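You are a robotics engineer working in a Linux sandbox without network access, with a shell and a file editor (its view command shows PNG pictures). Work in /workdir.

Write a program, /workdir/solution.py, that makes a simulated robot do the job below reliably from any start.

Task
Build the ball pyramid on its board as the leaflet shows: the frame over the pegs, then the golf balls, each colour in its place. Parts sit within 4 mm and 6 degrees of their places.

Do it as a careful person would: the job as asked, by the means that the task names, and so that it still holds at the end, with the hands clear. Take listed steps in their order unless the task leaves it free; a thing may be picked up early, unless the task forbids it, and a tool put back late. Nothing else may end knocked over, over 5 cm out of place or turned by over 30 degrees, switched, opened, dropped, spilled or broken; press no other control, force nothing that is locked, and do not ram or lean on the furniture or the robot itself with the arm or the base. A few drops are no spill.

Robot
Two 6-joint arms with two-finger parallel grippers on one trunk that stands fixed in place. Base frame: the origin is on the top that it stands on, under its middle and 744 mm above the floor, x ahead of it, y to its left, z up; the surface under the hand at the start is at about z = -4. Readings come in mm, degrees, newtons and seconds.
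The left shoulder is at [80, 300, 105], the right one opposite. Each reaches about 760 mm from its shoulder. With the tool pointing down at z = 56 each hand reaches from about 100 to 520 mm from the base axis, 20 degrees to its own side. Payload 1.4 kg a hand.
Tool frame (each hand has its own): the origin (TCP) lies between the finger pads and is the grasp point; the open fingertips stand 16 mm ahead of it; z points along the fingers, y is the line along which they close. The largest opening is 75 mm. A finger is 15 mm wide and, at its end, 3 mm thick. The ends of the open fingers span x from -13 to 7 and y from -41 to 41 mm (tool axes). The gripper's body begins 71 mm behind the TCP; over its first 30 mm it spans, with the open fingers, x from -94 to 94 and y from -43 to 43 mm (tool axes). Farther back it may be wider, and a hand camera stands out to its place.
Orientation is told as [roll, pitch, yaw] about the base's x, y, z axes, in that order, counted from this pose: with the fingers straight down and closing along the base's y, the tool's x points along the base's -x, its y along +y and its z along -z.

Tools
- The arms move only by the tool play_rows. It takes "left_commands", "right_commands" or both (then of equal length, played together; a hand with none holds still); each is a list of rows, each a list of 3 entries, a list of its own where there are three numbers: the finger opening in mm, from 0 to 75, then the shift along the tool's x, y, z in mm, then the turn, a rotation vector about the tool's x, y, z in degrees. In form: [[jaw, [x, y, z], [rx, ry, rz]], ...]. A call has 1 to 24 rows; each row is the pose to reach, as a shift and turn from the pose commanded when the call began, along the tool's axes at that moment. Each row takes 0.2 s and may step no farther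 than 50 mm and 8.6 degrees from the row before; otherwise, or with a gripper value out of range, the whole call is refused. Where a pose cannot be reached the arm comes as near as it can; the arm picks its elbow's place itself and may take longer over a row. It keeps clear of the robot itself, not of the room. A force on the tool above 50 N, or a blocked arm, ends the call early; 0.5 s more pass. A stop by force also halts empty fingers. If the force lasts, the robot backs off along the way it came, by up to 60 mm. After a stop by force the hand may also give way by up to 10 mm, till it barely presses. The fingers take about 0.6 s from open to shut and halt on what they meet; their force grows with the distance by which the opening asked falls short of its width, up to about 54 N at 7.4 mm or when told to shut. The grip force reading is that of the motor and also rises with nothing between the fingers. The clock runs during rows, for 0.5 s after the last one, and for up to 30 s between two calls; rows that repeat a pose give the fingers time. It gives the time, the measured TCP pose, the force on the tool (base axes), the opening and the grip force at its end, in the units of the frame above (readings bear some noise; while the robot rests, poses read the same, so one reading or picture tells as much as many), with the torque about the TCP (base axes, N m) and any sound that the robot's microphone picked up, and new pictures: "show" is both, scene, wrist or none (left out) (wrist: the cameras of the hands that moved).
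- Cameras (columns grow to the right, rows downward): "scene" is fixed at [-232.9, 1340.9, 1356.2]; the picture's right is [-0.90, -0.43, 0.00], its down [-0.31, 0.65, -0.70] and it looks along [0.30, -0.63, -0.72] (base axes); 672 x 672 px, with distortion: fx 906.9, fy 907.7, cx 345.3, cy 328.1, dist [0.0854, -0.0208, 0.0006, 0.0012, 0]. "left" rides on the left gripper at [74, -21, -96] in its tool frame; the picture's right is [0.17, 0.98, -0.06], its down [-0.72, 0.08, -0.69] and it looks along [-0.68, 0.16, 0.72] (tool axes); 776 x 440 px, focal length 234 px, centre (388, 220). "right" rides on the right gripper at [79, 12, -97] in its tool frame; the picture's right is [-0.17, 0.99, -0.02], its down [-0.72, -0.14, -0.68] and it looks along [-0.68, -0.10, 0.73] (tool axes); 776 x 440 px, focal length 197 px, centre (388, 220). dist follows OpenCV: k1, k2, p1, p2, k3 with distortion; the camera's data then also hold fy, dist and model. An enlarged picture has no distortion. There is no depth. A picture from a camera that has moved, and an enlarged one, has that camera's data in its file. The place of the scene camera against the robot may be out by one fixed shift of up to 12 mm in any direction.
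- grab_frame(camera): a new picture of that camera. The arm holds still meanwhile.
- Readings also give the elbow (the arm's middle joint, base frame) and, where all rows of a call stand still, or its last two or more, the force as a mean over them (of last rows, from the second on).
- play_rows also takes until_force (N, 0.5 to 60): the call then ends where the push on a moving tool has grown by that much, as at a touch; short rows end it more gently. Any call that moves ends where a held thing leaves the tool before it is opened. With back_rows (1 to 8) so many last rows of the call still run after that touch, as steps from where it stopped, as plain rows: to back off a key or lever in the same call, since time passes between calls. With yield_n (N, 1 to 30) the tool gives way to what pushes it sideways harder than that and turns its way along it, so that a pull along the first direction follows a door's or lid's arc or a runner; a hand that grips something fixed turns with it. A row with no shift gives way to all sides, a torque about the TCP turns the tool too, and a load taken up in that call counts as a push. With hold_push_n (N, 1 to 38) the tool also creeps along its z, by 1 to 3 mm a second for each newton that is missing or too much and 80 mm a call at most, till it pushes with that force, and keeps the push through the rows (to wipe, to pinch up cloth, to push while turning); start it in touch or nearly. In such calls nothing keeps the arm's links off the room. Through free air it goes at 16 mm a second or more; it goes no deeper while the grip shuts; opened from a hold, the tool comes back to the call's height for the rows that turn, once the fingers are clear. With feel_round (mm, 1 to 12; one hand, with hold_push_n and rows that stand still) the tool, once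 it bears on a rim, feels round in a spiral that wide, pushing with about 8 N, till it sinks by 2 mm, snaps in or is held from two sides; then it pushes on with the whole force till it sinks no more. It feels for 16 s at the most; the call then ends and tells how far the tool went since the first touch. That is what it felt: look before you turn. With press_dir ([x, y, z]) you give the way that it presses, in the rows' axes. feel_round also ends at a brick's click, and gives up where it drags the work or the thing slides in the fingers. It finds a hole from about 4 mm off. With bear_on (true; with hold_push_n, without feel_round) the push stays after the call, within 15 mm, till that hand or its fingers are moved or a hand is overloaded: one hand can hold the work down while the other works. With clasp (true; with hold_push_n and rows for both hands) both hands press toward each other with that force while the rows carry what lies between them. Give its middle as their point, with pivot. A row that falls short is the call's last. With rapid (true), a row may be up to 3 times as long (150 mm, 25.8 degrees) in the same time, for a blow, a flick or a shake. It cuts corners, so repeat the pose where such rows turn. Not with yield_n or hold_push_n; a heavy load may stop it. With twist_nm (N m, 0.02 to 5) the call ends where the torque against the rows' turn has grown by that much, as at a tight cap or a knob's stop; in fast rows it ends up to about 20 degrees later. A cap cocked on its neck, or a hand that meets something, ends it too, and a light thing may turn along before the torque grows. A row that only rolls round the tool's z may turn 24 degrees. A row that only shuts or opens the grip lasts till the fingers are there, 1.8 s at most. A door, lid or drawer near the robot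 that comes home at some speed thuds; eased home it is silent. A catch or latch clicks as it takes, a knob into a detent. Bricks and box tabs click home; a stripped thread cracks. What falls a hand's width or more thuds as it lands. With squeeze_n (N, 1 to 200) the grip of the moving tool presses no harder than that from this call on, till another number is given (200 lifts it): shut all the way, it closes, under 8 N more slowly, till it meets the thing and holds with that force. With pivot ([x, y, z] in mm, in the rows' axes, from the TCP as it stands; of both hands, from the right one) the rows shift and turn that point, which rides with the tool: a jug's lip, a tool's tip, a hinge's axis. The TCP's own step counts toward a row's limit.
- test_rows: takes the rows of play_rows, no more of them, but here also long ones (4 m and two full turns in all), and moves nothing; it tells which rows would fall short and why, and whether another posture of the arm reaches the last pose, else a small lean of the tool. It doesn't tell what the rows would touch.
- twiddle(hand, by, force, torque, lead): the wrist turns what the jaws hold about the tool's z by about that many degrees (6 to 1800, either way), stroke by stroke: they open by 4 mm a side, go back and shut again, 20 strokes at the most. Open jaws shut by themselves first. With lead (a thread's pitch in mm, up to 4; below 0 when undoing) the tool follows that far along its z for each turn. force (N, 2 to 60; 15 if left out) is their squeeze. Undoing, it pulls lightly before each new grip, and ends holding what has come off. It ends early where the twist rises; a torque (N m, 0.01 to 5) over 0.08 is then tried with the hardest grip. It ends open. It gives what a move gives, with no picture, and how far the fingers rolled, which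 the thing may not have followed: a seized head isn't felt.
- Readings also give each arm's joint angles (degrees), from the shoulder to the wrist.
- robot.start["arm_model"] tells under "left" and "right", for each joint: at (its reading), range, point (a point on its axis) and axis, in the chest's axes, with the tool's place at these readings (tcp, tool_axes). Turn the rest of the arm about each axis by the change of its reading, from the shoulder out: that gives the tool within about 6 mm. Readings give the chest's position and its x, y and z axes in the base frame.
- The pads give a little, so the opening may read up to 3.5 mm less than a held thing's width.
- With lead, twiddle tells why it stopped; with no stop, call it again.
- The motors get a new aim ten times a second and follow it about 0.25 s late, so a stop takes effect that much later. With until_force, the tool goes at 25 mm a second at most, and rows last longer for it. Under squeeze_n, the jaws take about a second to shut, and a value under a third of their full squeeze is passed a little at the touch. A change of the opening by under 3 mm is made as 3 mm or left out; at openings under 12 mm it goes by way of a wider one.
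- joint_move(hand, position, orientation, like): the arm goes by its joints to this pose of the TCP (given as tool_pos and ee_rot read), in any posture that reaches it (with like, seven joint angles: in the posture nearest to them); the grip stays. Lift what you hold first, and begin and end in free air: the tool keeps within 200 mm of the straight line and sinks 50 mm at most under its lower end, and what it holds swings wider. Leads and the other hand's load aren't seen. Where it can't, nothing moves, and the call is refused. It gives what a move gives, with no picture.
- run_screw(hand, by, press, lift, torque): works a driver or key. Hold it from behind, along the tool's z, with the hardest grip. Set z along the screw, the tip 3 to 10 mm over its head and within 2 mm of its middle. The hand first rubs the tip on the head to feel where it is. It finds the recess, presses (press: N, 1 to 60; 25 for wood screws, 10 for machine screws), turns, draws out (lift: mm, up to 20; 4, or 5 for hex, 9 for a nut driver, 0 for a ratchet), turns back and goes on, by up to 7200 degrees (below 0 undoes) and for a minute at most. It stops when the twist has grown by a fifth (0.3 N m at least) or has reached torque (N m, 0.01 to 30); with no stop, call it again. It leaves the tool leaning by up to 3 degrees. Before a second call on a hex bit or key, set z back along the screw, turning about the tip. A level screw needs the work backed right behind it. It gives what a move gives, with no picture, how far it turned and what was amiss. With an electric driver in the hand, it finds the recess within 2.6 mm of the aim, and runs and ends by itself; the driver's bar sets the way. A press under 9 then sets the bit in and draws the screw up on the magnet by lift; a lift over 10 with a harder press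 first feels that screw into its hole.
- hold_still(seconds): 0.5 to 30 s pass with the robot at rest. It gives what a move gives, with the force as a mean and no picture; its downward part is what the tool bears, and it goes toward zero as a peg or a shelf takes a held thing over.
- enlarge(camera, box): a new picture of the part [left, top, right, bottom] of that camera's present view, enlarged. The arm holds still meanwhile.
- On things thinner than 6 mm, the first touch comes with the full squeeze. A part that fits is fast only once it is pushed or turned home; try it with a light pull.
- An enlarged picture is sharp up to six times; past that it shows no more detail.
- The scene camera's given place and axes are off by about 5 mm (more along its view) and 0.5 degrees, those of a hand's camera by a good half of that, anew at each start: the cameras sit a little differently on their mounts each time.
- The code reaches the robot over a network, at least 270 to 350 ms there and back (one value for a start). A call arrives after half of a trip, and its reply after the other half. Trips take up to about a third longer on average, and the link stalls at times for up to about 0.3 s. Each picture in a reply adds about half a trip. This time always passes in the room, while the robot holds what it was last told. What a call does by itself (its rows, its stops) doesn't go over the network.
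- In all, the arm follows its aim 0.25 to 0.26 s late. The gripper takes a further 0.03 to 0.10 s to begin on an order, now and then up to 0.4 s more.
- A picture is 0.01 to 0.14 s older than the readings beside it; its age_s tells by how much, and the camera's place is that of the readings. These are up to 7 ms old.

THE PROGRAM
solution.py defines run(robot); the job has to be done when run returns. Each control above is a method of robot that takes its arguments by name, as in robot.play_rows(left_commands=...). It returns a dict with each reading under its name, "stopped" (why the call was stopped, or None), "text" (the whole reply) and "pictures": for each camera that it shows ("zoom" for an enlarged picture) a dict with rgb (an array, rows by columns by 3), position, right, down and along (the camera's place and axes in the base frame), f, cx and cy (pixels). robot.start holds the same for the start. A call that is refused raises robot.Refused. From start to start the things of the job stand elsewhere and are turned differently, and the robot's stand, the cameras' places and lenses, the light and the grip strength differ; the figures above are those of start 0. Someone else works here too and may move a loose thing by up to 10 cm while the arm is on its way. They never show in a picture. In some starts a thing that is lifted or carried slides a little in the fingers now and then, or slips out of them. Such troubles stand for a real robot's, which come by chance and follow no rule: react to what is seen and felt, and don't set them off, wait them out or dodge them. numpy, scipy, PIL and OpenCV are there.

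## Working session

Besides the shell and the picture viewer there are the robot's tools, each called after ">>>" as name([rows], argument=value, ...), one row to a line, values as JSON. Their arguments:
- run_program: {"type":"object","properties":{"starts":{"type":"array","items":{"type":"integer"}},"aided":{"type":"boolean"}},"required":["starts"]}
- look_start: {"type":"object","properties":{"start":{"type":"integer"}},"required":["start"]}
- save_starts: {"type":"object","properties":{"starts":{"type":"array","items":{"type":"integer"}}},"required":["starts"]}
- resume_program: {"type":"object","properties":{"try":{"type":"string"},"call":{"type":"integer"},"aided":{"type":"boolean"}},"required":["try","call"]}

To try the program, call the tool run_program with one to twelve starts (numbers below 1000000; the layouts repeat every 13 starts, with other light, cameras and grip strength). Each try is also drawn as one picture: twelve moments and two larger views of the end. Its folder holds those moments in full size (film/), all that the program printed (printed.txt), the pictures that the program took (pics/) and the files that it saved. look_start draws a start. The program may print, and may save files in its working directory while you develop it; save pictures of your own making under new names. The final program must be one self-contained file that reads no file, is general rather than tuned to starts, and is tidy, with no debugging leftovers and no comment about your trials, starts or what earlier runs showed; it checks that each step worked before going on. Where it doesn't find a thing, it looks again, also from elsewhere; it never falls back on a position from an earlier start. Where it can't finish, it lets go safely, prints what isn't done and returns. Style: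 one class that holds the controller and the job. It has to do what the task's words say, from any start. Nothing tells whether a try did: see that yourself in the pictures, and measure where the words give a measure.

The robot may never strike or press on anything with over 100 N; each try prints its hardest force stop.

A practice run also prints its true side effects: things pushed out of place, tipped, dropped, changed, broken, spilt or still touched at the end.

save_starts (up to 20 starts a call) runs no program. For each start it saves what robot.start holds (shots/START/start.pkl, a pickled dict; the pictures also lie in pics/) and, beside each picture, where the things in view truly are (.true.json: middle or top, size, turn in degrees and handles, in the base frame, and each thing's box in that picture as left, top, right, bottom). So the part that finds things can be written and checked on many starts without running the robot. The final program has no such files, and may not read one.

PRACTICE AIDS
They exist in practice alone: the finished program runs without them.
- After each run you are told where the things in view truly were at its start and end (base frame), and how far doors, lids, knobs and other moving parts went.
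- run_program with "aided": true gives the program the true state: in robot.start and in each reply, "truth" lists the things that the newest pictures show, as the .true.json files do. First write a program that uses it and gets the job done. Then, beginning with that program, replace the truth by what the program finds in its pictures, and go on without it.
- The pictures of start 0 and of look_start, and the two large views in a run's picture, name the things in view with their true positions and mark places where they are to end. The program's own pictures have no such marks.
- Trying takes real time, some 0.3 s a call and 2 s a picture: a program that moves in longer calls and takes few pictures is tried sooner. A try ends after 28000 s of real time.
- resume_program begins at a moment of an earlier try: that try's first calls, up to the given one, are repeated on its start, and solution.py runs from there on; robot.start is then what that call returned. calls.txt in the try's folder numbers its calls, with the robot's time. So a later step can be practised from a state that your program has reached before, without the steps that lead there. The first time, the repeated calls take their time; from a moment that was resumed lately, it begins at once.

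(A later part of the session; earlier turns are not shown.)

```bash
cd /workdir && cat src/10_head.py
```

```text
"""Build the ball pyramid: two dark rails, two light rails, then fourteen golf balls.

The hand cameras survey the table from above and each arm calibrates itself on the board.
Every part is then picked and placed under the eye of the hand's camera; what only the far
arm can reach is first set down between the arms.

Lengths are in mm and angles in degrees.  A pose is a 4 x 4 matrix, in the base frame unless
its name says otherwise.  Sizes of things are nominal: the true scale is measured.
"""
import collections
import contextlib
import functools
import itertools
from types import SimpleNamespace as Record

import cv2
import numpy as np
from numpy.linalg import inv, norm
from scipy.optimize import least_squares
from scipy.spatial.transform import Rotation

# The robot.  Joint angles are counted so that both arms share one model.
SIDE = {"left": 1, "right": -1}
SHOULDER = np.array([60.0, 300.0, 105.0])
SHOULDER_OUT, UPPER_ARM, FOREARM, ELBOW_BEND = 20.0, 264.0, 252.25, 13.76
WRIST, HAND = 74.0, np.array([44.0, 0.0, 166.3])
JOINT_LOW = np.array([-146, -86, 38, -87, -86, -117.0])
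JOINT_HIGH = np.array([146, 116, 173, 87, 86, 117.0])
FULL_STRETCH = 502.0
FINGERTIP, NARROW = 16.0, 14.0
TOOL_DOWN = np.diag([-1.0, 1.0, -1.0, 1.0])
TABLE_GUESS = -4.0
RISE, ROOM, NEAR, FAR, OUT_OF_REACH = 27.0, 6.0, 300.0, 620.0, 740.0
EASY, PATIENCE, HANDOVER = 12.0, 16, (330, 0)

# Postures of the left arm; MIRROR turns them into those of the right one.
MIRROR = {"left": np.ones(6), "right": np.array([-1, 1, 1, 1, -1, -1])}
PARKED = np.array([60, -20, 95, 85, 0, 0])
SURVEY = np.array([0, -12, 90, 85, 25, -112])
SURVEY_SWINGS, SURVEY_OFFSETS = (-88, -50, -12, 26, 64), (0, 19, -19, 10)
SWING = np.eye(6)[0]

# An arm's faults: six joint offsets, the sag of three joints, the turn and shift of its camera,
# and the turn and shift of its foot.  Together they leave the TCP about true in mid reach.
FAULT_MEAN = np.r_[np.zeros(6), 0.3, 0.1, 0.3, np.zeros(6), 0, -0.6, 0, np.zeros(3)]
FAULT_SPREAD = np.repeat([0.5, 2.5, 0.2, 0.3, 3.0, 0.4, 15.0], 3)
MID_REACH = np.array([0, 25, 75, 80, 0, 0])
BACKLASH, FRICTION = np.array([0.15, 0, 0, 0, 0.08, 0]), 0.22

# The things.  The board's origin is the top of its middle hole; its name plate lies towards -y.
BALL, PITCH, BOARD_THICK, BOARD_HIGH = 21.3, 45.9, 20.0, 21.5
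PEG_X, PEG_Y, PEG_HIGH = 89.7, 82.7, 21.0
RAIL_HOLE = {"dark": PEG_Y, "light": PEG_X}
RAIL_WIDE, RAIL_HIGH, TRAY_HIGH = 20.0, 16.0, 10.0
SHEET_WIDE, SHEET_LONG, SHEET_SLOPE = 420.0, 297.0, 59.0
BALL_COLOURS = ("white", "orange", "yellow", "pink")

ROLLS = (0, 90, 180, -90)
# The rolls at which a rail is laid down, by the roll it had: from these it tips towards upright.
TIPPING = {0: (0,), 90: (33, -33), 180: (117, -117)}

# How far a guess at a rail that lies on other things may be off, about and along its axes.
ASLANT = (6, 4, 3, 10, 8, 8)

# Least and greatest hue, saturation and brightness (that of the table is 1).
COLOURS = {"table": ((85, 0.11, 0.2), (180, 0.6, 1.9)),
           "white": ((-60, 0.0, 0.7), (300, 0.34, 9)),
           "orange": ((7, 0.48, 0.7), (43, 1, 9)),
           "yellow": ((43, 0.38, 0.7), (85, 1, 9)),
           "pink": ((-45, 0.28, 0.7), (7, 1, 9)),
           "dark": ((-15, 0.12, 0.3), (50, 0.7, 1.5)),
           "light": ((26, 0.0, 1.1), (300, 0.48, 9))}
TABLE_TINT, BURNT_OUT = np.array([0.77, 1.0, 0.81]), 243

# The grid on which the table is mapped: rows run along y, columns along x.
CELL = 2.5
GRID = np.stack(np.meshgrid(np.arange(-150, 850, CELL), np.arange(-1000, 1000, CELL)), -1)


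# ---------------------------------------------------------------- geometry

def shift(x, y, z):
    pose = np.eye(4)
    pose[:3, 3] = x, y, z
    return pose


def turn(x, y, z):
    """The pose that turns by this rotation vector."""
    pose = np.eye(4)
    pose[:3, :3] = cv2.Rodrigues(np.radians([x, y, z]))[0]
    return pose


def twist(pose):
    """A pose as its rotation vector and its shift."""
    return np.r_[Rotation.from_matrix(pose[:3, :3]).as_rotvec(degrees=True), pose[:3, 3]]


def untwist(six):
    return shift(*six[3:]) @ turn(*six[:3])


def apart(first, second):
    """The angle and the distance between two poses."""
    return norm(twist(inv(first) @ second).reshape(2, 3), axis=1)


def between(first, second, part):
    return first @ untwist(part * twist(inv(first) @ second))


def apply(pose, points):
    return np.asarray(points, float) @ pose[:3, :3].T + pose[:3, 3]


def unit(vectors):
    return vectors / (norm(vectors, axis=-1, keepdims=True) + 1e-12)


def circle(count):
    angles = np.arange(count) * 2 * np.pi / count
    return np.c_[np.cos(angles), np.sin(angles), np.zeros(count)]


def spokes(axes, count):
    """Unit vectors all round each axis, at right angles to it."""
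    first = unit(np.cross(axes, [1, 0, 0.01]))
    return circle(count)[:, :2] @ np.stack([first, np.cross(unit(axes), first)], axis=-2)


def corners(*spans):
    return np.array(list(itertools.product(*spans)), float)


def solid(pose, half=(0, 0, 0), radius=0.0):
    """A box of these half sizes, grown by a radius."""
    return inv(pose), np.array(half, float), radius


def rod(start, end, radius):
    along = np.subtract(end, start)
    pose = shift(*(start + along / 2))
    pose[:3, :3] = np.linalg.svd(along[None])[2].T
    return solid(pose, (norm(along) / 2, 0, 0), radius)


def thinned(solids, by):
    return [(to_local, half, radius - by) for to_local, half, radius in solids]


def distance(points, solids):
    """Signed distance from each point to the nearest solid."""
    flat = np.asarray(points, np.float32).reshape(-1, 3).T
    nearest = np.full(flat.shape[1], 1e3, np.float32)
    for to_local, half, radius in solids:
        to_local = to_local.astype(np.float32)
        out = abs(to_local[:3, :3] @ flat + to_local[:3, 3:]) - np.float32(half)[:, None]
        to_box = np.sqrt((np.maximum(out, 0) ** 2).sum(0)) + np.minimum(out.max(0), 0)
        nearest = np.minimum(nearest, to_box - radius)
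    return nearest.reshape(np.shape(points)[:-1])


def hidden(eye, points, solids):
    """Which points have one of the solids between them and the eye."""
    blocked = np.zeros(len(points), bool)
    way, length = unit(eye - points), norm(eye - points, axis=1)
    for to_local, half, radius in solids:
        start, along = apply(to_local, points), way @ to_local[:3, :3].T + 1e-9
        if half.any():
            walls = (np.array([[[-1]], [[1]]]) * (half + radius - 0.3) - start) / along
            enters, leaves = np.maximum(walls.min(0).max(1), 0), walls.max(0).min(1)
            blocked |= (enters < leaves) & (leaves < length)
        else:
            closest = np.clip(-(start * along).sum(1), 0, length)[:, None]
            blocked |= norm(start + closest * along, axis=1) < radius - 0.3
    return blocked


# ---------------------------------------------------------------- the arms

def arm_frames(hand, q):
    """Poses of the shoulder, the elbow, the two wrist joints and the tool."""
    shoulder = shift(*SHOULDER * [1, SIDE[hand], 1]) @ turn(0, 0, q[0]) @ shift(SHOULDER_OUT, 0, 0)
    elbow = shoulder @ turn(0, q[1], 0) @ shift(0, 0, UPPER_ARM)
    wrist = elbow @ turn(0, q[2] - ELBOW_BEND, 0) @ shift(0, 0, FOREARM)
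    palm = wrist @ turn(0, q[3] + ELBOW_BEND, 0) @ shift(0, 0, WRIST)
    tool = palm @ turn(-q[4], 0, 0) @ turn(0, 0, -q[5]) @ shift(*HAND)
    return shoulder, elbow, wrist, palm, tool


def forward(hand, q):
    return arm_frames(hand, q)[-1]


def inverse(hand, tool):
    """Joint angles for a tool pose; beyond the reach the elbow comes out straight."""
    palm = apply(tool, -HAND) - SHOULDER * [1, SIDE[hand], 1]
    swing = np.arctan2(palm[1], palm[0])
    axes = turn(0, 0, -np.degrees(swing)) @ tool
    pitch = np.arctan2(axes[0, 2], axes[2, 2]) % (2 * np.pi)
    yaw = np.arcsin(np.clip(axes[1, 2], -1, 1))
    rest = turn(np.degrees(yaw), 0, 0) @ turn(0, -np.degrees(pitch), 0) @ axes
    out = np.hypot(*palm[:2]) - SHOULDER_OUT - WRIST * np.sin(pitch)
    up = palm[2] - WRIST * np.cos(pitch)
    cosine = (out ** 2 + up ** 2 - UPPER_ARM ** 2 - FOREARM ** 2) / (2 * UPPER_ARM * FOREARM)
    bend = np.arccos(np.clip(cosine, -1, 1))
    lift = np.arctan2(out, up) - np.arctan2(FOREARM * np.sin(bend),
                                            UPPER_ARM + FOREARM * np.cos(bend))
    elbow = bend + np.radians(ELBOW_BEND)
    roll = -np.arctan2(rest[1, 0], rest[0, 0])
    return np.degrees([swing, lift, elbow, pitch - lift - elbow, yaw, roll])


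def joint_room(q):
    return min((q - JOINT_LOW).min(), (JOINT_HIGH - q).min())


def joint_error(faults, q):
    """True minus read joint angles: fixed offsets, and sag under the arm's weight."""
    upper, fore, hand = np.sin(np.radians(np.cumsum(q[1:4]) - [0, ELBOW_BEND, 0]))
    loads = np.array([upper + 0.55 * fore + 0.14 * hand, fore + 0.25 * hand, hand])
    return faults[:6] + np.r_[0, faults[6:9] * loads, 0, 0]


def foot_error(hand, faults):
    shoulder = SHOULDER * [1, SIDE[hand], 1]
    return shift(*shoulder) @ untwist(faults[15:]) @ shift(*-shoulder)


def true_tool(hand, faults, q):
    return foot_error(hand, faults) @ forward(hand, q + joint_error(faults, q))


def true_camera(shot, faults):
    return true_tool(shot.hand, faults, shot.q) @ shot.mount @ untwist(faults[9:15])


def gripper_hulls(jaw):
    """Corners of the convex pieces of the gripper, in the tool frame."""
    sections = ((FINGERTIP, -5, 3), (-7, -25, 6.5), (-35, -50, 18), (-56, -97, 26), (-72, -97, 26))
    hulls = [corners((-97, 9), (-44, 44), (-66, -92)), corners((-97, -14), (-30, 30), (-92, -150))]
    for side, pair in itertools.product((-1, 1), zip(sections, sections[1:])):
        hulls.append(np.array([[(back, 7)[i], side * (jaw / 2 + j * thick), z]
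                               for i in (0, 1) for j in (0, 1) for z, back, thick in pair]))
    return hulls


@functools.lru_cache(maxsize=None)
def gripper_points(jaw):
    """Points over the gripper, closest together at the fingertips."""
    points = []
    for hull in gripper_hulls(jaw):
        counts = (5, 2, 7) if hull[:, 2].max() > 0 else (5, 2 if hull[0, 2] > -60 else 4, 3)
        blend = [np.linspace([1, 0], [0, 1], count) for count in counts]
        points.append(np.einsum("ai,bj,ck,ijkx->abcx", *blend, hull.reshape(2, 2, 2, 3)))
    return np.unique(np.vstack([part.reshape(-1, 3) for part in points]).round(2), axis=0)


def arm_solids(hand, q):
    """An arm's foot plate, column, upper arm, forearm, wrist and hand."""
    shoulder, elbow, wrist, palm, tool = (frame[:3, 3] for frame in arm_frames(hand, q))
    foot = SHOULDER * [1, SIDE[hand], 0]
    return [solid(shift(*foot), (38, 102, 14)), rod(foot, shoulder, 51), rod(shoulder, elbow, 44),
            rod(elbow, wrist, 55), rod(wrist, palm, 60), rod(palm, (palm + 2 * tool) / 3, 80)]


def mast_solids():
    return [rod(np.zeros(3), (0, 0, 45), 52), rod(np.array([8, 0, 0]), (-153, 0, 541), 37),
            solid(shift(-100, 0, 640), radius=90)]


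def guard_solids():
    """The room round its feet into which the robot won't take a hand."""
    return [solid(shift(*SHOULDER * [1, side, 0]), (29, 100, 39), 15) for side in SIDE.values()]


# ---------------------------------------------------------------- the things

def leaflet_steps():
    """The places on the board in the leaflet's order, as (kind, nominal pose)."""
    low, rise = 15.1, 27.6
    steps = [("dark", shift(s * PEG_X, 0, RAIL_HIGH / 2) @ turn(0, 0, 90)) for s in (1, -1)]
    steps += [("light", shift(0, s * PEG_Y, RAIL_HIGH / 2)) for s in (1, -1)]
    square = corners((1, -1), (1, -1))
    layers = (("white", [(0, 0), (0, 1), (1, 0), (-1, 0), (0, -1)], 0), ("orange", square, 0),
              ("yellow", square / 2, 1), ("pink", [(0, 0)], 2))
    return steps + [(kind, shift(x * PITCH, y * PITCH, low + layer * rise))
                    for kind, cells, layer in layers for x, y in cells]


def shape(kind):
    """A thing's solids as (middle, half sizes, radius)."""
    if kind in BALL_COLOURS:
        return [((0, 0, 0), (0, 0, 0), BALL)]
    if kind in RAIL_HOLE:
        tab = 4 if kind == "light" else -4
        return [((0, 0, 0), (RAIL_HOLE[kind] - 10.4, 10, 8), 0),
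                ((0, 0, tab), (RAIL_HOLE[kind] + 10, 10, 4), 0)]
    if kind == "leaflet":
        return [((SHEET_LONG / 2, 0, -20), (SHEET_LONG / 2, SHEET_WIDE / 2, 20), 0)]
    pegs = corners((-PEG_X, PEG_X), (-PEG_Y, PEG_Y), (PEG_HIGH / 2,))
    return [((0, -11, -10), (104.7, 107.7, 10), 0)] + [(peg, (2, 2, 8.5), 2) for peg in pegs]


def moved(thing, pose):
    return Record(kind=thing.kind, scale=thing.scale, pose=pose)


def slid(pose, eye, height):
    """A pose moved along the line of sight to this height."""
    sight = pose[:3, 3] - eye
    return shift(*sight * (height - pose[2, 3]) / sight[2]) @ pose


def lying(middle, along):
    """The pose whose x axis has this direction and whose y axis is level."""
    yaw, slope = np.degrees([np.arctan2(along[1], along[0]), np.arcsin(unit(along)[2])])
    return shift(*middle) @ turn(0, 0, yaw) @ turn(0, -slope, 0)


def without(things, thing):
    return [other for other in things if other is not thing]


def solids_of(things):
    return [solid(thing.pose @ shift(*np.multiply(middle, thing.scale)),
                  np.multiply(half, thing.scale), radius * thing.scale)
            for thing in things for middle, half, radius in shape(thing.kind)]


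def core(thing):
    """Points down the middle of a ball or a rail, and how far the thing reaches round them."""
    half, radius = (RAIL_HOLE[thing.kind], RAIL_WIDE / 2) if thing.kind in RAIL_HOLE else (0, BALL)
    line = np.linspace([-half, 0, 0], [half, 0, 0], 17)
    return apply(thing.pose, thing.scale * line), thing.scale * radius


def extent(thing, axis):
    """The size of a ball, or of a rail's cross-section, along an axis of its pose's frame."""
    if thing.kind in BALL_COLOURS:
        return thing.scale * 2 * BALL
    return thing.scale * abs(thing.pose[axis, 1:3]) @ (RAIL_WIDE, RAIL_HIGH)


def rolled(thing):
    """How far a rail is rolled from upright, to the nearest face; 0 for a ball."""
    quarters = round(np.arctan2(*thing.pose[2, 1:3]) * 2 / np.pi)
    return ROLLS[quarters] if thing.kind in RAIL_HOLE else 0


def squared(rail, slope=1):
    """A rail's pose, rolled onto the nearest face and with this share of its slope."""
    return lying(rail.pose[:3, 3], rail.pose[:3, 0] * [1, 1, slope]) @ turn(rolled(rail), 0, 0)


def overlap(first, second):
    """How deep one ball or rail lies in another, as a share of its thickness."""
    points, radius = core(first)
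    return np.median(radius - distance(points, solids_of([second]))) / (2 * radius)


def gap(thing, others):
    """The room between a ball or a rail and other things."""
    points, radius = core(thing)
    return distance(points, solids_of(without(others, thing))).min() - radius


def misplacement(thing, pose):
    """How far each end of a rail, or a ball's middle, lies from where it would in this pose."""
    return (core(thing)[0] - core(moved(thing, pose))[0])[[0, -1]]


def line_edge(start, end, step=4.0):
    along = np.subtract(end, start)
    count = max(2, int(norm(along) / step))
    parts = (np.arange(count)[:, None] + 0.5) / count
    return np.hstack([start + parts * along, np.tile(unit(along), (count, 1))])


def round_edge(middle, radius, count):
    return np.hstack([middle + radius * circle(count), np.cross([0, 0, 1], circle(count))])


@functools.lru_cache(maxsize=None)
def sharp_edges(kind):
    """Points on the edges of an angular thing, each followed by the edge's direction."""
    if kind == "board":
        holes = corners((-PITCH, 0, PITCH), (-PITCH, 0, PITCH), (0,))
        edges = [round_edge(hole, 14.8, 20) for hole in holes]
        for z in (0, -BOARD_THICK):
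            edges += [line_edge((-96, y, z), (96, y, z), 5) for y in (-118.7, 96.7)]
            edges += [line_edge((x, -110, z), (x, 88, z), 5) for x in (-104.7, 104.7)]
        return np.vstack(edges)
    if kind == "leaflet":
        sheet = corners((0, SHEET_LONG), (-SHEET_WIDE / 2, SHEET_WIDE / 2), (0,))[[0, 1, 3, 2, 0]]
        return np.vstack([line_edge(start, end, 10) for start, end in zip(sheet, sheet[1:])])
    hole, up = RAIL_HOLE[kind], -1 if kind == "light" else 1
    half = [(hole + 10, -8 * up), (hole + 10, 0), (hole - 10.4, 0), (hole - 10.4, 8 * up)]
    profile = half + [(-x, z) for x, z in reversed(half)]
    edges = [round_edge(middle, 4.6, 16) for middle in corners((-hole, hole), (0,), (0, -8 * up))]
    for (x0, z0), (x1, z1) in zip(profile, profile[1:] + profile[:1]):
        edges += [line_edge((x0, y, z0), (x1, y, z1)) for y in (-10, 10)]
        edges.append(line_edge((x0, -9, z0), (x0, 9, z0), 2.5))
    return np.vstack(edges)


def outline(thing, eye):
    """The edges that a thing may show to the eye, with their directions."""
    if thing.kind not in BALL_COLOURS:
        edges = sharp_edges(thing.kind)
        return np.hstack([apply(thing.pose, thing.scale * edges[:, :3]),
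                          edges[:, 3:] @ thing.pose[:3, :3].T])
    sight, radius = thing.pose[:3, 3] - eye, thing.scale * BALL
    shrink = max(0.1, 1 - (radius / norm(sight)) ** 2)
    rim = eye + shrink * sight + radius * np.sqrt(shrink) * spokes(sight, 48)
    return np.hstack([rim, np.cross(unit(sight), spokes(sight, 48))])


def face(thing, eye):
    """Points on the side that a ball or a rail turns to the eye, well inside its outline."""
    if thing.kind in BALL_COLOURS:
        toward = unit(eye - thing.pose[:3, 3])
        rings = [unit(toward + slope * spokes(toward, 16)) for slope in (0.3, 0.7, 1.2)]
        return thing.pose[:3, 3] + thing.scale * BALL * np.vstack(rings)
    top = (RAIL_WIDE if rolled(thing) % 180 else RAIL_HIGH) / 2
    points = thing.scale * corners(range(-65, 66, 5), (-5, 0, 5), (top,))
    return apply(thing.pose @ turn(-rolled(thing), 0, 0), points)
```

```bash
cd /workdir && cat src/30_moving.py src/40_seeing.py
```

```text
class PyramidBuilder:
    """Controls both arms and builds the pyramid."""

    def __init__(self, robot):
        self.robot = robot
        self.arms = {hand: Record(hand=hand, q=MID_REACH, faults=FAULT_MEAN, held=None)
                     for hand in SIDE}
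        self.take_readings(robot.start)
        for hand, arm in self.arms.items():
            arm.aim, arm.jaw, arm.adrift = arm.q, arm.width, True
            shot = make_shot(robot.start["pictures"][hand], arm)
            shot.width = NARROW
            arm.lens = make_view(shot, arm.faults)
        self.scale, self.table = 1.0, TABLE_GUESS
        self.board = self.leaflet = None
        self.loose, self.sightings, self.mishaps = [], [], []
        self.random, self.offsets = np.random.default_rng(0), itertools.cycle(SURVEY_OFFSETS)
        self.bare, self.top = np.zeros((2, *GRID.shape[:2]), np.uint8)
        self.steps = [Record(kind=kind, seat=seat, done=False) for kind, seat in leaflet_steps()]

    # ------------------------------------------------------------ moving

    def take_readings(self, reply):
        for hand, arm in self.arms.items():
            tool = shift(*reply[f"{hand}_tool_pos"])
            tool[:3, :3] = Rotation.from_euler("xyz", reply[f"{hand}_ee_rot"], True).as_matrix()
            motors = inverse(hand, tool @ TOOL_DOWN)
            arm.q = np.clip(arm.q, motors - BACKLASH, motors + BACKLASH)
            arm.width, arm.angles = reply[f"{hand}_width"], reply[f"{hand}_joint angles"]

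    def tool(self, arm, q=None):
        """Where the tool truly is, now or at these joint readings."""
        return true_tool(arm.hand, arm.faults, arm.q if q is None else q)

    def posture(self, arm, tool):
        """The joint readings at which the tool truly has this pose."""
        q = inverse(arm.hand, inv(foot_error(arm.hand, arm.faults)) @ tool)
        return q - joint_error(arm.faults, q - joint_error(arm.faults, q))

    def send(self, arm, postures, **options):
        """Play these postures as the rows of one call."""
        origin = inv(forward(arm.hand, arm.aim))
        steps = [twist(origin @ forward(arm.hand, q)).tolist() for q in postures]
        rows = [[float(np.clip(arm.jaw, 0, 75)), step[3:], step[:3]] for step in steps]
        try:
            reply = self.robot.play_rows(**{f"{arm.hand}_commands": rows}, **options)
        except self.robot.Refused:
            note('  REFUSED', traceback.format_exc()[-200:])  #DEV
            return Record(arrived=False, pictures={})
        self.take_readings(reply)
        arrived = not reply["stopped"] and "out of reach" not in reply["text"]
        arm.aim = postures[-1] if arrived else arm.q
        arm.adrift = arm.adrift or not arrived
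        note('  STOPPED', reply["stopped"], reply["text"][:300]) if not arrived else None  #DEV
        return Record(arrived=arrived, pictures=reply["pictures"])

    def anchor(self, arm):
        """Command an arm's aim outright.

        Rows count from the commanded pose, which is known only roughly at first and after a stop.
        """
        tool = forward(arm.hand, arm.aim) @ TOOL_DOWN
        orientation = Rotation.from_matrix(tool[:3, :3]).as_euler("xyz", True)
        with contextlib.suppress(self.robot.Refused):
            reply = self.robot.joint_move(hand=arm.hand, position=tool[:3, 3].tolist(),
                                          orientation=orientation.tolist(), like=arm.angles)
            self.take_readings(reply)
            arm.adrift = bool(reply["stopped"])
            arm.aim = arm.q if arm.adrift else arm.aim
        note('  ANCHOR', arm.hand, arm.adrift, arm.q - arm.aim, arm.width, arm.held and arm.held.kind, LOG.last[arm.hand + '_finger_force'])  #DEV

    def move(self, arm, postures, pace=1.0):
        """Go through these postures, easing in and out.  False if the arm fell short."""
        knots = np.vstack([arm.aim, np.clip(postures, JOINT_LOW - 1, JOINT_HIGH + 1)])
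        fine = np.vstack([np.linspace(a, b, 2 + int(abs(b - a).max()))
                          for a, b in zip(knots, knots[1:])])
        poses = [forward(arm.hand, q) for q in fine]
        steps = np.array([twist(inv(a) @ b) for a, b in zip(poses, poses[1:])]).reshape(-1, 2, 3)
        rows = np.r_[0, np.cumsum((norm(steps, axis=2) / [7.5, 42]).max(1) / pace + 1e-6)]
        calls = int(np.ceil(rows[-1] / 22))
        count = int(np.ceil(rows[-1] / calls)) + 2
        speeds = np.minimum(3, np.minimum(1 + np.arange(count), count - np.arange(count)))
        for call in range(calls):
            at = (call + np.cumsum(speeds) / speeds.sum()) * rows[-1] / calls
            stretch = np.transpose([np.interp(at, rows, joint) for joint in fine.T])
            if not self.send(arm, stretch).arrived:
                return False
        return True

    def glide(self, arm, tool, within):
        """Go slowly and straight to a tool pose, making up for the lag that friction leaves.

        Returns how far from it the TCP ends.  It doesn't press on where it is held up.
        """
        for kept in (0.3, 0.3, 0.8):
            line = [self.posture(arm, between(self.tool(arm), tool, n / 4)) for n in (1, 2, 3, 4)]
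            lag = kept * np.clip(arm.aim - arm.q, -1.5, 1.5)
            lag += FRICTION * np.tanh((line[-1] - arm.q) / 0.3)
            if not self.move(arm, line + lag, pace=0.3):
                return np.inf
            off, askew = (self.tool(arm) - tool)[:3, 3], twist(self.tool(arm) @ inv(tool))[2]
            note('   glide', off, round(askew, 2), 'F', LOG.last[arm.hand + '_force'])  #DEV
            if norm([*off[:2], off[2] / 2, 2 * askew]) < within or off[2] > 6:
                break
        return norm(off)

    def set_jaw(self, arm, jaw):
        arm.jaw = jaw
        self.send(arm, [arm.aim] * 3)

    # ------------------------------------------------------------ what is where

    def thing(self, kind, pose):
        return Record(kind=kind, scale=self.scale, pose=pose)

    def seated(self, step):
        """The part of a step as it lies in its place."""
        seat = shift(*(self.scale - 1) * step.seat[:3, 3]) @ step.seat
        return Record(kind=step.kind, scale=self.scale, pose=self.board.pose @ seat, step=step)

    def pyramid(self):
        return [self.board] + [self.seated(step) for step in self.steps if step.done]

    def pyramid_at(self, pose):
        return [moved(thing, pose @ inv(self.board.pose) @ thing.pose) for thing in self.pyramid()]

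    def scene(self):
        return [thing for thing in self.pyramid() + [self.leaflet] + self.loose if thing]

    def carried(self, arm, q=None):
        return [moved(arm.held, self.tool(arm, q) @ arm.held.pose)] if arm.held else []

    def partner(self, arm):
        return without(self.arms.values(), arm)[0]

    def robot_solids(self, arm):
        other = self.partner(arm)
        return mast_solids() + arm_solids(other.hand, other.q)

    # ------------------------------------------------------------ seeing

    def shoot(self, arm):
        shot = make_shot(self.send(arm, [arm.aim], show="wrist").pictures[arm.hand], arm)
        shot.robot = self.robot_solids(arm) + thinned(arm_solids(arm.hand, arm.q)[1:3], 18)
        shot.load = self.carried(arm)
        return shot

    def look(self, arm):
        return make_view(self.shoot(arm), arm.faults)

    def views(self, shots):
        return (make_view(shot, self.arms[shot.hand].faults) for shot in shots)

    def in_sight(self, view, points, things):
        """Which points the view shows, past the robot, its load and these things."""
        shown = sample(view.open, project(view, points)) > 0.99
        if shown.any():
            screens = view.robot + solids_of(things + view.load)
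            shown[shown] = ~hidden(view.pose[:3, 3], points[shown], screens)
        return shown

    def shades(self, view, thing, colour, others):
        """For each point of a thing's face that the view shows, whether it has this colour."""
        points = face(thing, view.pose[:3, 3])
        points = points[self.in_sight(view, points, others)]
        return sample(coloured(view, colour), project(view, points))

    def fit(self, view, group, others, spread, *reaches):
        """Fit a rigid group of things to a view.  The result stands for the first of them."""
        fit = moved(group[0], group[0].pose)
        fit.shot, fit.range = view.shot, apart(view.pose, fit.pose)[1]
        spread = np.take(spread, (0, 2, 1, 3, 5, 4)) if rolled(fit) % 180 else spread
        for reach in reaches:
            pose = fit.pose
            parts = [moved(thing, pose @ inv(group[0].pose) @ thing.pose) for thing in group]
            edges = np.vstack([outline(part, view.pose[:3, 3]) for part in parts])
            edges = edges[self.in_sight(view, edges[:, :3], parts + others)]
            fit.shown, fit.support, fit.overall = len(edges), 0.0, 0.0
            if fit.shown < 12:
                break
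            edges = np.c_[apply(inv(pose), edges[:, :3]), edges[:, 3:] @ pose[:3, :3]]
            fit.pose, fit.doubt, fit.support, fit.overall = fit_edges(
                view, edges, pose, spread, reach)
        return fit

    def fit_board(self, view, pose):
        """The board, with what is on it, fitted from a rough pose; None if it isn't there."""
        fit = self.fit(view, self.pyramid_at(pose), [], (5, 5, 5, 30, 30, 30), 8, 4)
        return fit if fit.support > 0.8 and fit.shown > 200 else None

    def search_board(self, view):
        """The best fit of the board anywhere in a view, or None."""
        eye, top = view.pose[:3, 3], self.table + self.scale * BOARD_HIGH
        patterns = []
        for size, yaw in itertools.product((0.94, 1, 1.06), range(0, 360, 5)):
            pose = shift(0, 0, top) @ turn(0, 0, yaw)
            edges = outline(Record(kind="board", scale=size * self.scale, pose=pose), eye)
            patterns.append(edge_pattern(pose, edges[edges[:, 2] > top - 1][::3]))
        matches = best_matches(edge_field(*from_above(view, top, view.lab)), patterns, 5)
        fits = filter(None, (self.fit_board(view, pose) for _, pose in matches))
        return max(fits, key=lambda fit: fit.support, default=None)

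    def search_leaflet(self, view):
        """Fits of the leaning leaflet, which is found by its lower edge on the table."""
        inside = corners((10, 30), range(-180, 181, 20), (0,))
        outside = np.vstack([inside[:19] * -1, corners((3, 8), (-245, -230, 230, 245), (0,))])
        patterns = [patch_pattern(shift(0, 0, self.table) @ turn(0, 0, yaw), inside, outside)
                    for yaw in range(-60, 61, 3)]
        bright = np.maximum(coloured(view, "white"), coloured(view, "light"))
        paper = from_above(view, self.table, bright - coloured(view, "table"))[1]
        eye, fits = view.pose[:3, 3], []
        for (_, pose), scale, aside in itertools.product(
                best_matches(paper[..., None], patterns, 3), (0.94, 1, 1.06), (-15, 15)):
            pose = pose @ shift(0, aside, 0) @ turn(0, -SHEET_SLOPE, 0)
            fit = self.fit(view, [Record(kind="leaflet", scale=scale, pose=pose)], [],
                           (2, 2, 2, 25, 25, 25), 16, 5)
            if fit.support > 0.85:
                stretch = (self.table - eye[2]) / (fit.pose[2, 3] - eye[2])
                fit.pose[:3, 3] = eye + stretch * (fit.pose[:3, 3] - eye)
                fit.scale *= stretch
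                fits.append(fit)
        return fits

    def ball_heights(self):
        """The height of a ball's middle where it rests on each cell of the grid."""
        radius, top = self.scale * BALL, self.board.pose[2, 3]
        on_board = distance(grid_at(top - 5), solids_of([self.board])[:1]) < 0
        heights = radius + np.where(on_board, top - 3, self.table + 2)
        for ball in self.pyramid():
            if ball.kind in BALL_COLOURS:
                rise = 4 * radius ** 2 - ((GRID - ball.pose[:2, 3]) ** 2).sum(2)
                heights = np.maximum(heights, (rise > 0) * (ball.pose[2, 3] + np.sqrt(abs(rise))))
        return heights

    def rail_seeds(self, view, kind, mask, raised=0):
        """Rough guesses at the rails that a mask shows, were they this high above the table."""
        half, top = RAIL_HOLE[kind] + 10, self.table + raised + self.scale * RAIL_HIGH
        inside = corners(np.linspace(3 - half, half - 3, 13), (-6, 6), (0,))
        outside = np.vstack([inside * [1, 3, 1], corners((-half - 5, half + 5), (-5, 0, 5), (0,))])
        level = shift(0, 0, top - self.scale * RAIL_HIGH / 2)
        patterns = [patch_pattern(level @ turn(0, 0, yaw), self.scale * inside,
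                                  self.scale * outside) for yaw in range(0, 180, 3)]
        field = cv2.blur(from_above(view, top, mask)[1], (3, 3))[..., None]
        inland = cv2.erode(self.top, np.ones((9 + raised // 2,) * 2))
        return [self.thing(kind, pose)
                for score, pose in best_matches(field, patterns, 5, inland) if score > 0.35]

    def stray_seeds(self, view, kind):
        """Rough fits of unlisted rails that may lie on any face, raised or aslant."""
        eye, (_, saturation, brightness) = view.pose[:3, 3], cv2.split(view.hsv)
        likeness = 5 * saturation if kind == "light" else 1.7 * brightness
        mask, unlike_board = coloured(view, kind), np.clip(2.6 - likeness, 0, 1.6)
        for rail in self.scene():
            if rail.kind == kind:
                known = cv2.convexHull(np.int32(project(view, outline(rail, eye)[:, :3])))
                cv2.fillConvexPoly(mask, known, 0)
        seeds, fits = self.rail_seeds(view, kind, mask), []
        for raised in (20, 40):
            seeds += self.rail_seeds(view, kind, mask * unlike_board, raised)
        for seed in seeds:
            middle, along = seed.pose[:3, 3], seed.pose[:3, 0]
            for slant, roll in corners((0, 0.15, -0.15, 0.3, -0.3), ROLLS):
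                pose = lying(middle, along + slant * unit(eye - middle)) @ turn(roll, 0, 0)
                if norm(eye - middle) < 440 and core(moved(seed, pose))[0][:, 2].min() > self.table:
                    fits.append(self.fit(view, [moved(seed, pose)], [], ASLANT, 10, 3))
        whole = [fit for fit in fits if shows_ends(view, fit)]
        return sorted(whole, key=lambda fit: -fit.overall * min(fit.shown, 150))[:4]

    def flat(self, rail, eye):
        """A rail put flat on the table, where it shows in the same place to the eye."""
        rail = moved(rail, squared(rail, slope=0))
        return moved(rail, slid(rail.pose, eye, self.table + extent(rail, 2) / 2))

    def raised(self, thing):
        return thing.pose[2, 3] - extent(thing, 2) / 2 > self.table + 3

    def variants(self, view, thing):
        """A thing as it is listed; a rail that shows whole also on its other faces and flat."""
        if thing.kind in BALL_COLOURS or not shows_ends(view, thing):
            return [thing]
        rails = [moved(thing, thing.pose @ shift(along, 0, 0) @ turn(roll, 0, 0))
                 for along, roll in corners((0, 7, -7), ROLLS)]
        flat = [self.flat(rail, view.pose[:3, 3]) for rail in rails]
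        return flat + rails if self.raised(thing) else flat

    def beside(self, thing):
        """The things of the scene, but for what lies in this one's place."""
        return [other for other in self.scene()
                if other.kind in ("board", "leaflet") or overlap(thing, other) < 0.4]

    def confirm(self, view, guess):
        """A ball or a rail fitted from a rough pose; None if the view doesn't bear it out."""
        others, stray = self.beside(guess), rolled(guess) or self.raised(guess)
        if guess.kind in BALL_COLOURS:
            spread, least = (0.05, 0.05, 3, 8, 8, 3), (20, 0.7, 0.82)
        elif self.raised(guess):
            spread, least = ASLANT, (90, 0.62, 0.79)
        else:
            spread = (0.05, 0.05, 3, 8, 8, 0.5)
            least = (90, 0.47, 0.78) if stray else (60, 0.5, 0.74)
        fit = self.fit(view, [guess], others, spread, 6, 3)
        if np.less((fit.shown, fit.support, fit.overall), least).any():
            return None
        shades = self.shades(view, fit, fit.kind, others)
        lowest = self.table + extent(fit, 2) / 2 - 1
        fit.pose = slid(fit.pose, view.pose[:3, 3], max(fit.pose[2, 3], lowest))
        fit.merit = fit.overall + fit.support / 3 - (12 / fit.shown if stray else 0)
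        return fit if shades.sum() > 0.5 * max(len(shades), 15) and fit.doubt[3, 3] < 16 else None

    def map_table(self, view):
        """Note where the bare table shows, and where its top ends."""
        self.bare |= from_above(view, self.table, coloured(view, "table"))[1] > 0.5
        patches = cv2.morphologyEx(self.bare, cv2.MORPH_OPEN, np.ones((7, 7)))
        borders = cv2.findContours(patches, cv2.RETR_EXTERNAL, cv2.CHAIN_APPROX_SIMPLE)[0]
        if borders:
            least = max(map(cv2.contourArea, borders)) / 10
            cells = np.vstack([border for border in borders if cv2.contourArea(border) > least])
            self.top = cv2.fillConvexPoly(0 * patches, cv2.convexHull(cells), 1)

    def missing(self):
        """The kinds of which fewer are listed as loose than are still needed."""
        needed = collections.Counter(step.kind for step in self.steps if not step.done)
        return needed - collections.Counter(thing.kind for thing in self.loose)

    def gone(self, view, thing):
        """Whether a view shows the table in a thing's place, and not the thing's outline."""
        others = without(self.scene(), thing)
        return (self.shades(view, thing, "table", others).sum() > 25
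                and self.fit(view, [thing], others, (0.05, 0.05, 1, 4, 4, 1), 4).overall < 0.75)

    def observe(self, view):
        """Bring the table's map and the loose things up to date with a view."""
        self.map_table(view)
        self.loose = [thing for thing in self.loose if not self.gone(view, thing)]
        for thing in sorted(self.loose, key=lambda thing: -thing.pose[2, 3]):
            if apart(view.pose, thing.pose)[1] < max(thing.range, NEAR):
                self.consider(view, self.variants(view, thing), thing)
        seeds, heights = [], self.ball_heights()
        for kind in BALL_COLOURS:
            seeds += [self.thing(kind, shift(*middle))
                      for middle in ball_seeds(view, kind, heights, self.scale * BALL)]
        for kind in sorted({step.kind for step in self.steps if not step.done} & set(RAIL_HOLE)):
            seeds += self.rail_seeds(view, kind, coloured(view, kind))
        for seed in seeds:
            if not any(overlap(seed, thing) > 0.4 and getattr(thing, "shot", view.shot) is view.shot
                       for thing in self.scene()):
                self.consider(view, [seed])

    def seek_strays(self, view):
        """Look in a view for missing rails, however they lie."""
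        for kind in sorted(self.missing().keys() & RAIL_HOLE.keys()):
            self.consider(view, [variant for seed in self.stray_seeds(view, kind)
                                 for variant in self.variants(view, seed)])

    def consider(self, view, guesses, listed=None):
        """Enter the guess that a view bears out best, if it lies loose on the table."""
        fits = [self.confirm(view, guess)
                for guess in guesses if on_grid(self.top, guess.pose[:3, 3])]
        seen = max(filter(None, fits), key=lambda fit: fit.merit, default=None)
        if seen and not any(overlap(seen, part) > 0.4 or in_line(view, seen, part)
                            for part in self.pyramid()):
            self.enter(seen, listed)

    def enter(self, seen, listed=None):
        """List a thing as loose, or renew its entry unless that was made from much nearer."""
        same = [thing for thing in self.loose if thing is listed or overlap(seen, thing) > 0.4]
        if not same:
            self.loose.append(seen)
        elif seen.range < max(min(thing.range for thing in same), NEAR):
            entry, *doubles = sorted(same, key=lambda thing: thing is not listed)
            vars(entry).update(vars(seen))
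            self.loose = functools.reduce(without, doubles, self.loose)

    # ------------------------------------------------------------ learning the scene

    def note_board(self, fit):
        """Keep a sighting of the board, free of scale, for the calibration."""
        seen = inv(true_camera(fit.shot, self.arms[fit.shot.hand].faults)) @ fit.pose
        seen[:3, 3] /= fit.scale
        doubt = fit.doubt + np.diag([0.13, 0.13, 0.1, 0.45, 0.45, 0.55]) ** 2
        self.sightings.append((fit.shot, seen, inv(np.linalg.cholesky(doubt))))

    def calibrate(self):
        """Solve for the arms' faults, the scale, the table's height and the board's place.

        Returns how badly each sighting fits, in standard deviations.
        """
        def adopt(x):
            for arm, part in zip(self.arms.values(), x[5:].reshape(2, -1)):
                arm.faults = FAULT_MEAN + FAULT_SPREAD * part
            self.scale, self.table = 1 + 0.05 * x[3], TABLE_GUESS + 5 * x[4]
            top = self.table + self.scale * BOARD_HIGH
            pose = shift(*place[3:5] + 5 * x[:2], top) @ turn(0, 0, place[2] + x[2])
            self.board = self.thing("board", pose)
            errors = []
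            for shot, seen, weigh in self.sightings:
                camera = true_camera(shot, self.arms[shot.hand].faults)
                board = camera @ shift(*(self.scale - 1) * seen[:3, 3]) @ seen
                errors.append(weigh @ twist(inv(pose) @ board))
            return np.array(errors)

        def misfit(x):
            errors = adopt(x)
            size = (errors ** 2).sum(1, keepdims=True) / 30 + 1e-9
            astray = [(self.tool(arm, MID_REACH) - forward(hand, MID_REACH))[:3, 3] / 3
                      for hand, arm in self.arms.items()]
            return np.r_[np.ravel(errors * np.sqrt(np.log1p(size) / size)), np.ravel(astray), x[3:]]

        place = twist(self.board.pose)
        best = least_squares(misfit, np.zeros(5 + 2 * len(FAULT_MEAN)), ftol=1e-4, max_nfev=40).x
        return np.sqrt((adopt(best) ** 2).mean(1))

    def lookouts(self, arm, pose):
        """Some clear postures from which a hand's camera sees a place as large as the board."""
        marks = apply(pose, corners(range(-100, 101, 50), range(-110, 91, 50), (0,)))
        middle, solids = pose[:3, 3], self.obstacles(arm)
        lens, options = arm.lens, []
        for _ in range(20000):
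            q = self.random.uniform([-120, -35, 45, -10, -40, -110], [120, 55, 150, 85, 40, 110])
            q[0] = self.bearing(arm, middle) + q[0] / 3
            lens.q = q
            lens.pose = true_camera(lens, arm.faults)
            sight = lens.pose[:3, 3] - middle
            if (norm(sight) < 380 and sight[2] > max(0.7 * norm(sight), 200)
                    and sample(lens.open, project(lens, marks)).mean() > 0.9
                    and self.clearance(arm, q, arm.jaw, solids) > 55):
                options.append(Record(**vars(lens)))
            if len(options) > 100:
                break
        return options

    def viewpoints(self, arm, pose, count):
        """Lookouts that are as unlike as can be."""
        options, chosen = [lookout.q for lookout in self.lookouts(arm, pose)], [arm.q]
        while options and len(chosen) <= count:
            gaps = norm((np.array(options)[:, None] - chosen) / [1, 1, 1, 1, 1, 2], axis=2)
            chosen.append(options[gaps.min(1).argmax()])
        return sorted(chosen[1:], key=lambda q: abs(q[5] - arm.q[5]))

    def tour(self, arm, postures):
        """The views from those of these postures that the arm gets to."""
        return (self.look(arm) for q in postures if self.travel(arm, q, NARROW))

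    def survey(self):
        """Shots of the table from above, all round both arms; from other places each time."""
        offset = next(self.offsets)
        return [self.shoot(arm) for arm in self.arms.values() for swing in SURVEY_SWINGS
                if self.travel(arm, MIRROR[arm.hand] * (SURVEY + (swing + offset) * SWING), NARROW)]

    def learn_scene(self):
        """Find the board, calibrate both arms on it and list the things on the table."""
        self.board, self.leaflet, self.sightings = None, None, []
        shots = self.survey()
        self.board = self.thing("board", np.eye(4))
        fits = list(filter(None, map(self.search_board, self.views(shots))))
        self.board = max(fits, key=lambda fit: (fit.support - 0.8) * fit.shown, default=None)
        if not fits:
            return False
        for fit in fits:
            if norm(apart(self.board.pose, fit.pose) * [5, 1]) < 90:
                self.note_board(fit)
        self.calibrate()
        if not self.find_leaflet(shots):
            return False
        for arm in reversed(self.arms.values()):
            for view in self.tour(arm, self.viewpoints(arm, self.board.pose, 6)):
                shots.append(view.shot)
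                fit = self.fit_board(view, self.board.pose) or self.search_board(view)
                if fit:
                    self.note_board(fit)
                    self.calibrate()
        misfits = self.calibrate()
        sound = [shot.hand for (shot, _, _), misfit in zip(self.sightings, misfits) if misfit < 3]
        if min(map(sound.count, SIDE)) < 5 or not self.find_leaflet(shots):
            return False
        for view in self.views(shots):
            self.map_table(view)
        for view in self.views(shots):
            self.observe(view)
        note('scene', ''.join(sorted(t.kind[0] for t in self.loose)), [rolled(t) for t in self.loose if t.kind in RAIL_HOLE], 'scale %.3f table %.1f' % (self.scale, self.table), misfits.max().round(1))  #DEV
        return True

    def find_leaflet(self, shots):
        fits = [fit for view in self.views(shots) for fit in self.search_leaflet(view)]
        self.leaflet = max(fits, key=lambda fit: fit.support * fit.shown, default=None)
        return self.leaflet is not None
```

```bash
cd /workdir && cat x7.py; echo ------; cat dev.py; echo ------; cat build.sh ed.py; echo -----; cat x3.py; echo -----; cat v/cal27826.py | cut -c1-300; sed -n 78,92p runs/036_start27826/calls.txt | cut -c1-160; cat ev.sh n.sh
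```

```text
def main(robot):
    """From a hanging rail: many lookouts for the check, then the recovery."""
    b = resumed(robot)
    for s in b.steps[:4]: s.done = True
    b.scale, b.table, P, F = CAL
    for h in F: b.arms[h].faults = np.array(F[h])
    b.board = b.thing('board', np.array(P))
    shots = b.survey(); print('leaflet', b.find_leaflet(shots))
    for v in b.views(shots): b.map_table(v)
    for v in b.views(shots): b.observe(v)
    arm = b.arms['left']
    print('inspect', b.inspect(), [s.done for s in b.steps[:4]], [(t.kind, t.pose[:3, 3]) for t in b.loose if t.kind in RAIL_HOLE])
    for n in range(3):
        if all(s.done for s in b.steps[:4]): break
        print('advance', b.advance(), [s.done for s in b.steps[:4]])
    b.finish()
------


import pickle, time, traceback
np.set_printoptions(precision=2, suppress=True, linewidth=200)
class Logger:
    def __init__(s, robot):
        s.r = robot; s.start = robot.start; s.Refused = robot.Refused; s.log = [('start', {}, s.strip(robot.start))]; s.last = robot.start
    def strip(s, r):
        r = dict(r); r['pictures'] = {k: {a: b for a, b in p.items() if a != 'rgb'} for k, p in (r.get('pictures') or {}).items()}; return r
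    def __getattr__(s, name):
        def call(**kw):
            r = getattr(s.r, name)(**kw); s.log.append((name, kw, s.strip(r))); s.last = r; return r
        return call
LOG = None
def note(*a):
    with open('notes.txt', 'a') as f: print('[%d %.0fs]' % (len(LOG.log) - 1, LOG.last.get('time', 0)), *a, file=f)
def run(robot):
    global LOG
    LOG = Logger(robot)
    try:
        main(LOG)
    except Exception:
        print(traceback.format_exc()[-900:]); note(traceback.format_exc())
    finally:
        pickle.dump(LOG.log, open('log.pkl', 'wb'))
def truth_off(t):
    T = [np.array(x['centre']) - t.pose[:3, 3] for x in LOG.last.get('truth') or [] if t.kind in x['name']]
    return min(T, key=norm).round(1) if T else None
_learn = PyramidBuilder.learn_scene
def _learn_and_save(b):
    ok = _learn(b)
    if ok: pickle.dump((b.scale, b.table, b.board.pose, {h: a.faults for h, a in b.arms.items()}), open('cal.pkl', 'wb'))
    return ok
PyramidBuilder.learn_scene = _learn_and_save
def truth_tilt(kind):
    return [(x['centre'], x['tilt']) for x in LOG.last.get('truth') or [] if kind in x['name'] and 'rail' in x['name']]
def resumed(robot):
    """A builder for a resumed try, whose start holds no pictures."""
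    robot.start = dict(robot.start, pictures={h: robot.grab_frame(camera=h)['pictures'][h] for h in SIDE})
    return PyramidBuilder(robot)
------
#!/bin/sh
# build.sh [extra files appended, e.g. dev.py x3.py]; with none: the final program, #DEV lines stripped
if [ $# -gt 0 ]; then cat src/*.py "$@" > solution.py; else cat src/*.py | grep -v '#DEV$' > solution.py; fi
import re,glob
def sub(a,b):
    F=[f for f in sorted(glob.glob('src/*.py')) if a in open(f).read()]
    assert len(F)==1 and open(F[0]).read().count(a)==1,(F,a)
    s=open(F[0]).read();open(F[0],'w').write(s.replace(a,b))
def redef(name,text):
    """Replace a function or method by name."""
    for f in sorted(glob.glob('src/*.py')):
        s=open(f).read();m=re.search(r'^( *)def %s\(.*\n(?:\n*\1 .*\n)*'%name,s,re.M)
        if m: open(f,'w').write(s[:m.start()]+text+s[m.end()+(0 if text else 1):]);return
    assert 0,name
-----
def main(robot):
    global PATIENCE
    PATIENCE = 8
    b = PyramidBuilder(robot)
    b.build()
    b.finish()
    note('END', [(t.kind, t.pose[:3, 3].round()) for t in b.loose])
-----
CAL = (0.9543147645120784, -5.418567133562627, [[-0.9990819870156624, 0.04283903851437188, 0.0, 303.9175268241942], [-0.04283903851437188, -0.9990819870156624, 0.0, -261.0828348482008], [0.0, 0.0, 1.0, 15.099200303447057], [0.0, 0.0, 0.0, 1.0]], {'left': [-0.45211753336786287, -0.22406915690159, 0.1
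78 246.9 s play_rows
79 247.9 s play_rows
80 251.4 s play_rows
81 252.4 s play_rows
82 254.5 s play_rows
83 256.1 s play_rows
84 258.1 s play_rows
85 258.7 s play_rows
86 271.1 s play_rows
87 272.1 s joint_move
88 276.4 s play_rows
89 277.4 s play_rows
90 283.2 s play_rows
91 287.6 s play_rows
92 292.1 s play_rows
#!/bin/sh
# ev.sh run-prefix : the notable lines of each start
for d in runs/$1*; do echo "== $d"; grep "FAILED\|SEARCH\|DROPPED\|JUDGED\|found\|scene\|LOST\|STOPPED\|NO ROUTE\|REFUSED\|END\|Error" $d/notes.txt | sed 's/array(//g;s/np.float64//g;s/  */ /g' | cut -c1-150 | head -${2:-14}; done
#!/bin/sh
# n.sh run_dir first last : notes between two calls, without the routine lines
awk -v a=$2 -v b=$3 '/^\[[0-9]+ [0-9]+s\]/{n=substr($1,2)+0; if(n>=a&&n<=b)print}' runs/$1/notes.txt | grep -v "${4:-glide\|  board\|  rail}" | sed 's/array(//g;s/np.float64//g;s/  */ /g' | cut -c1-170
```

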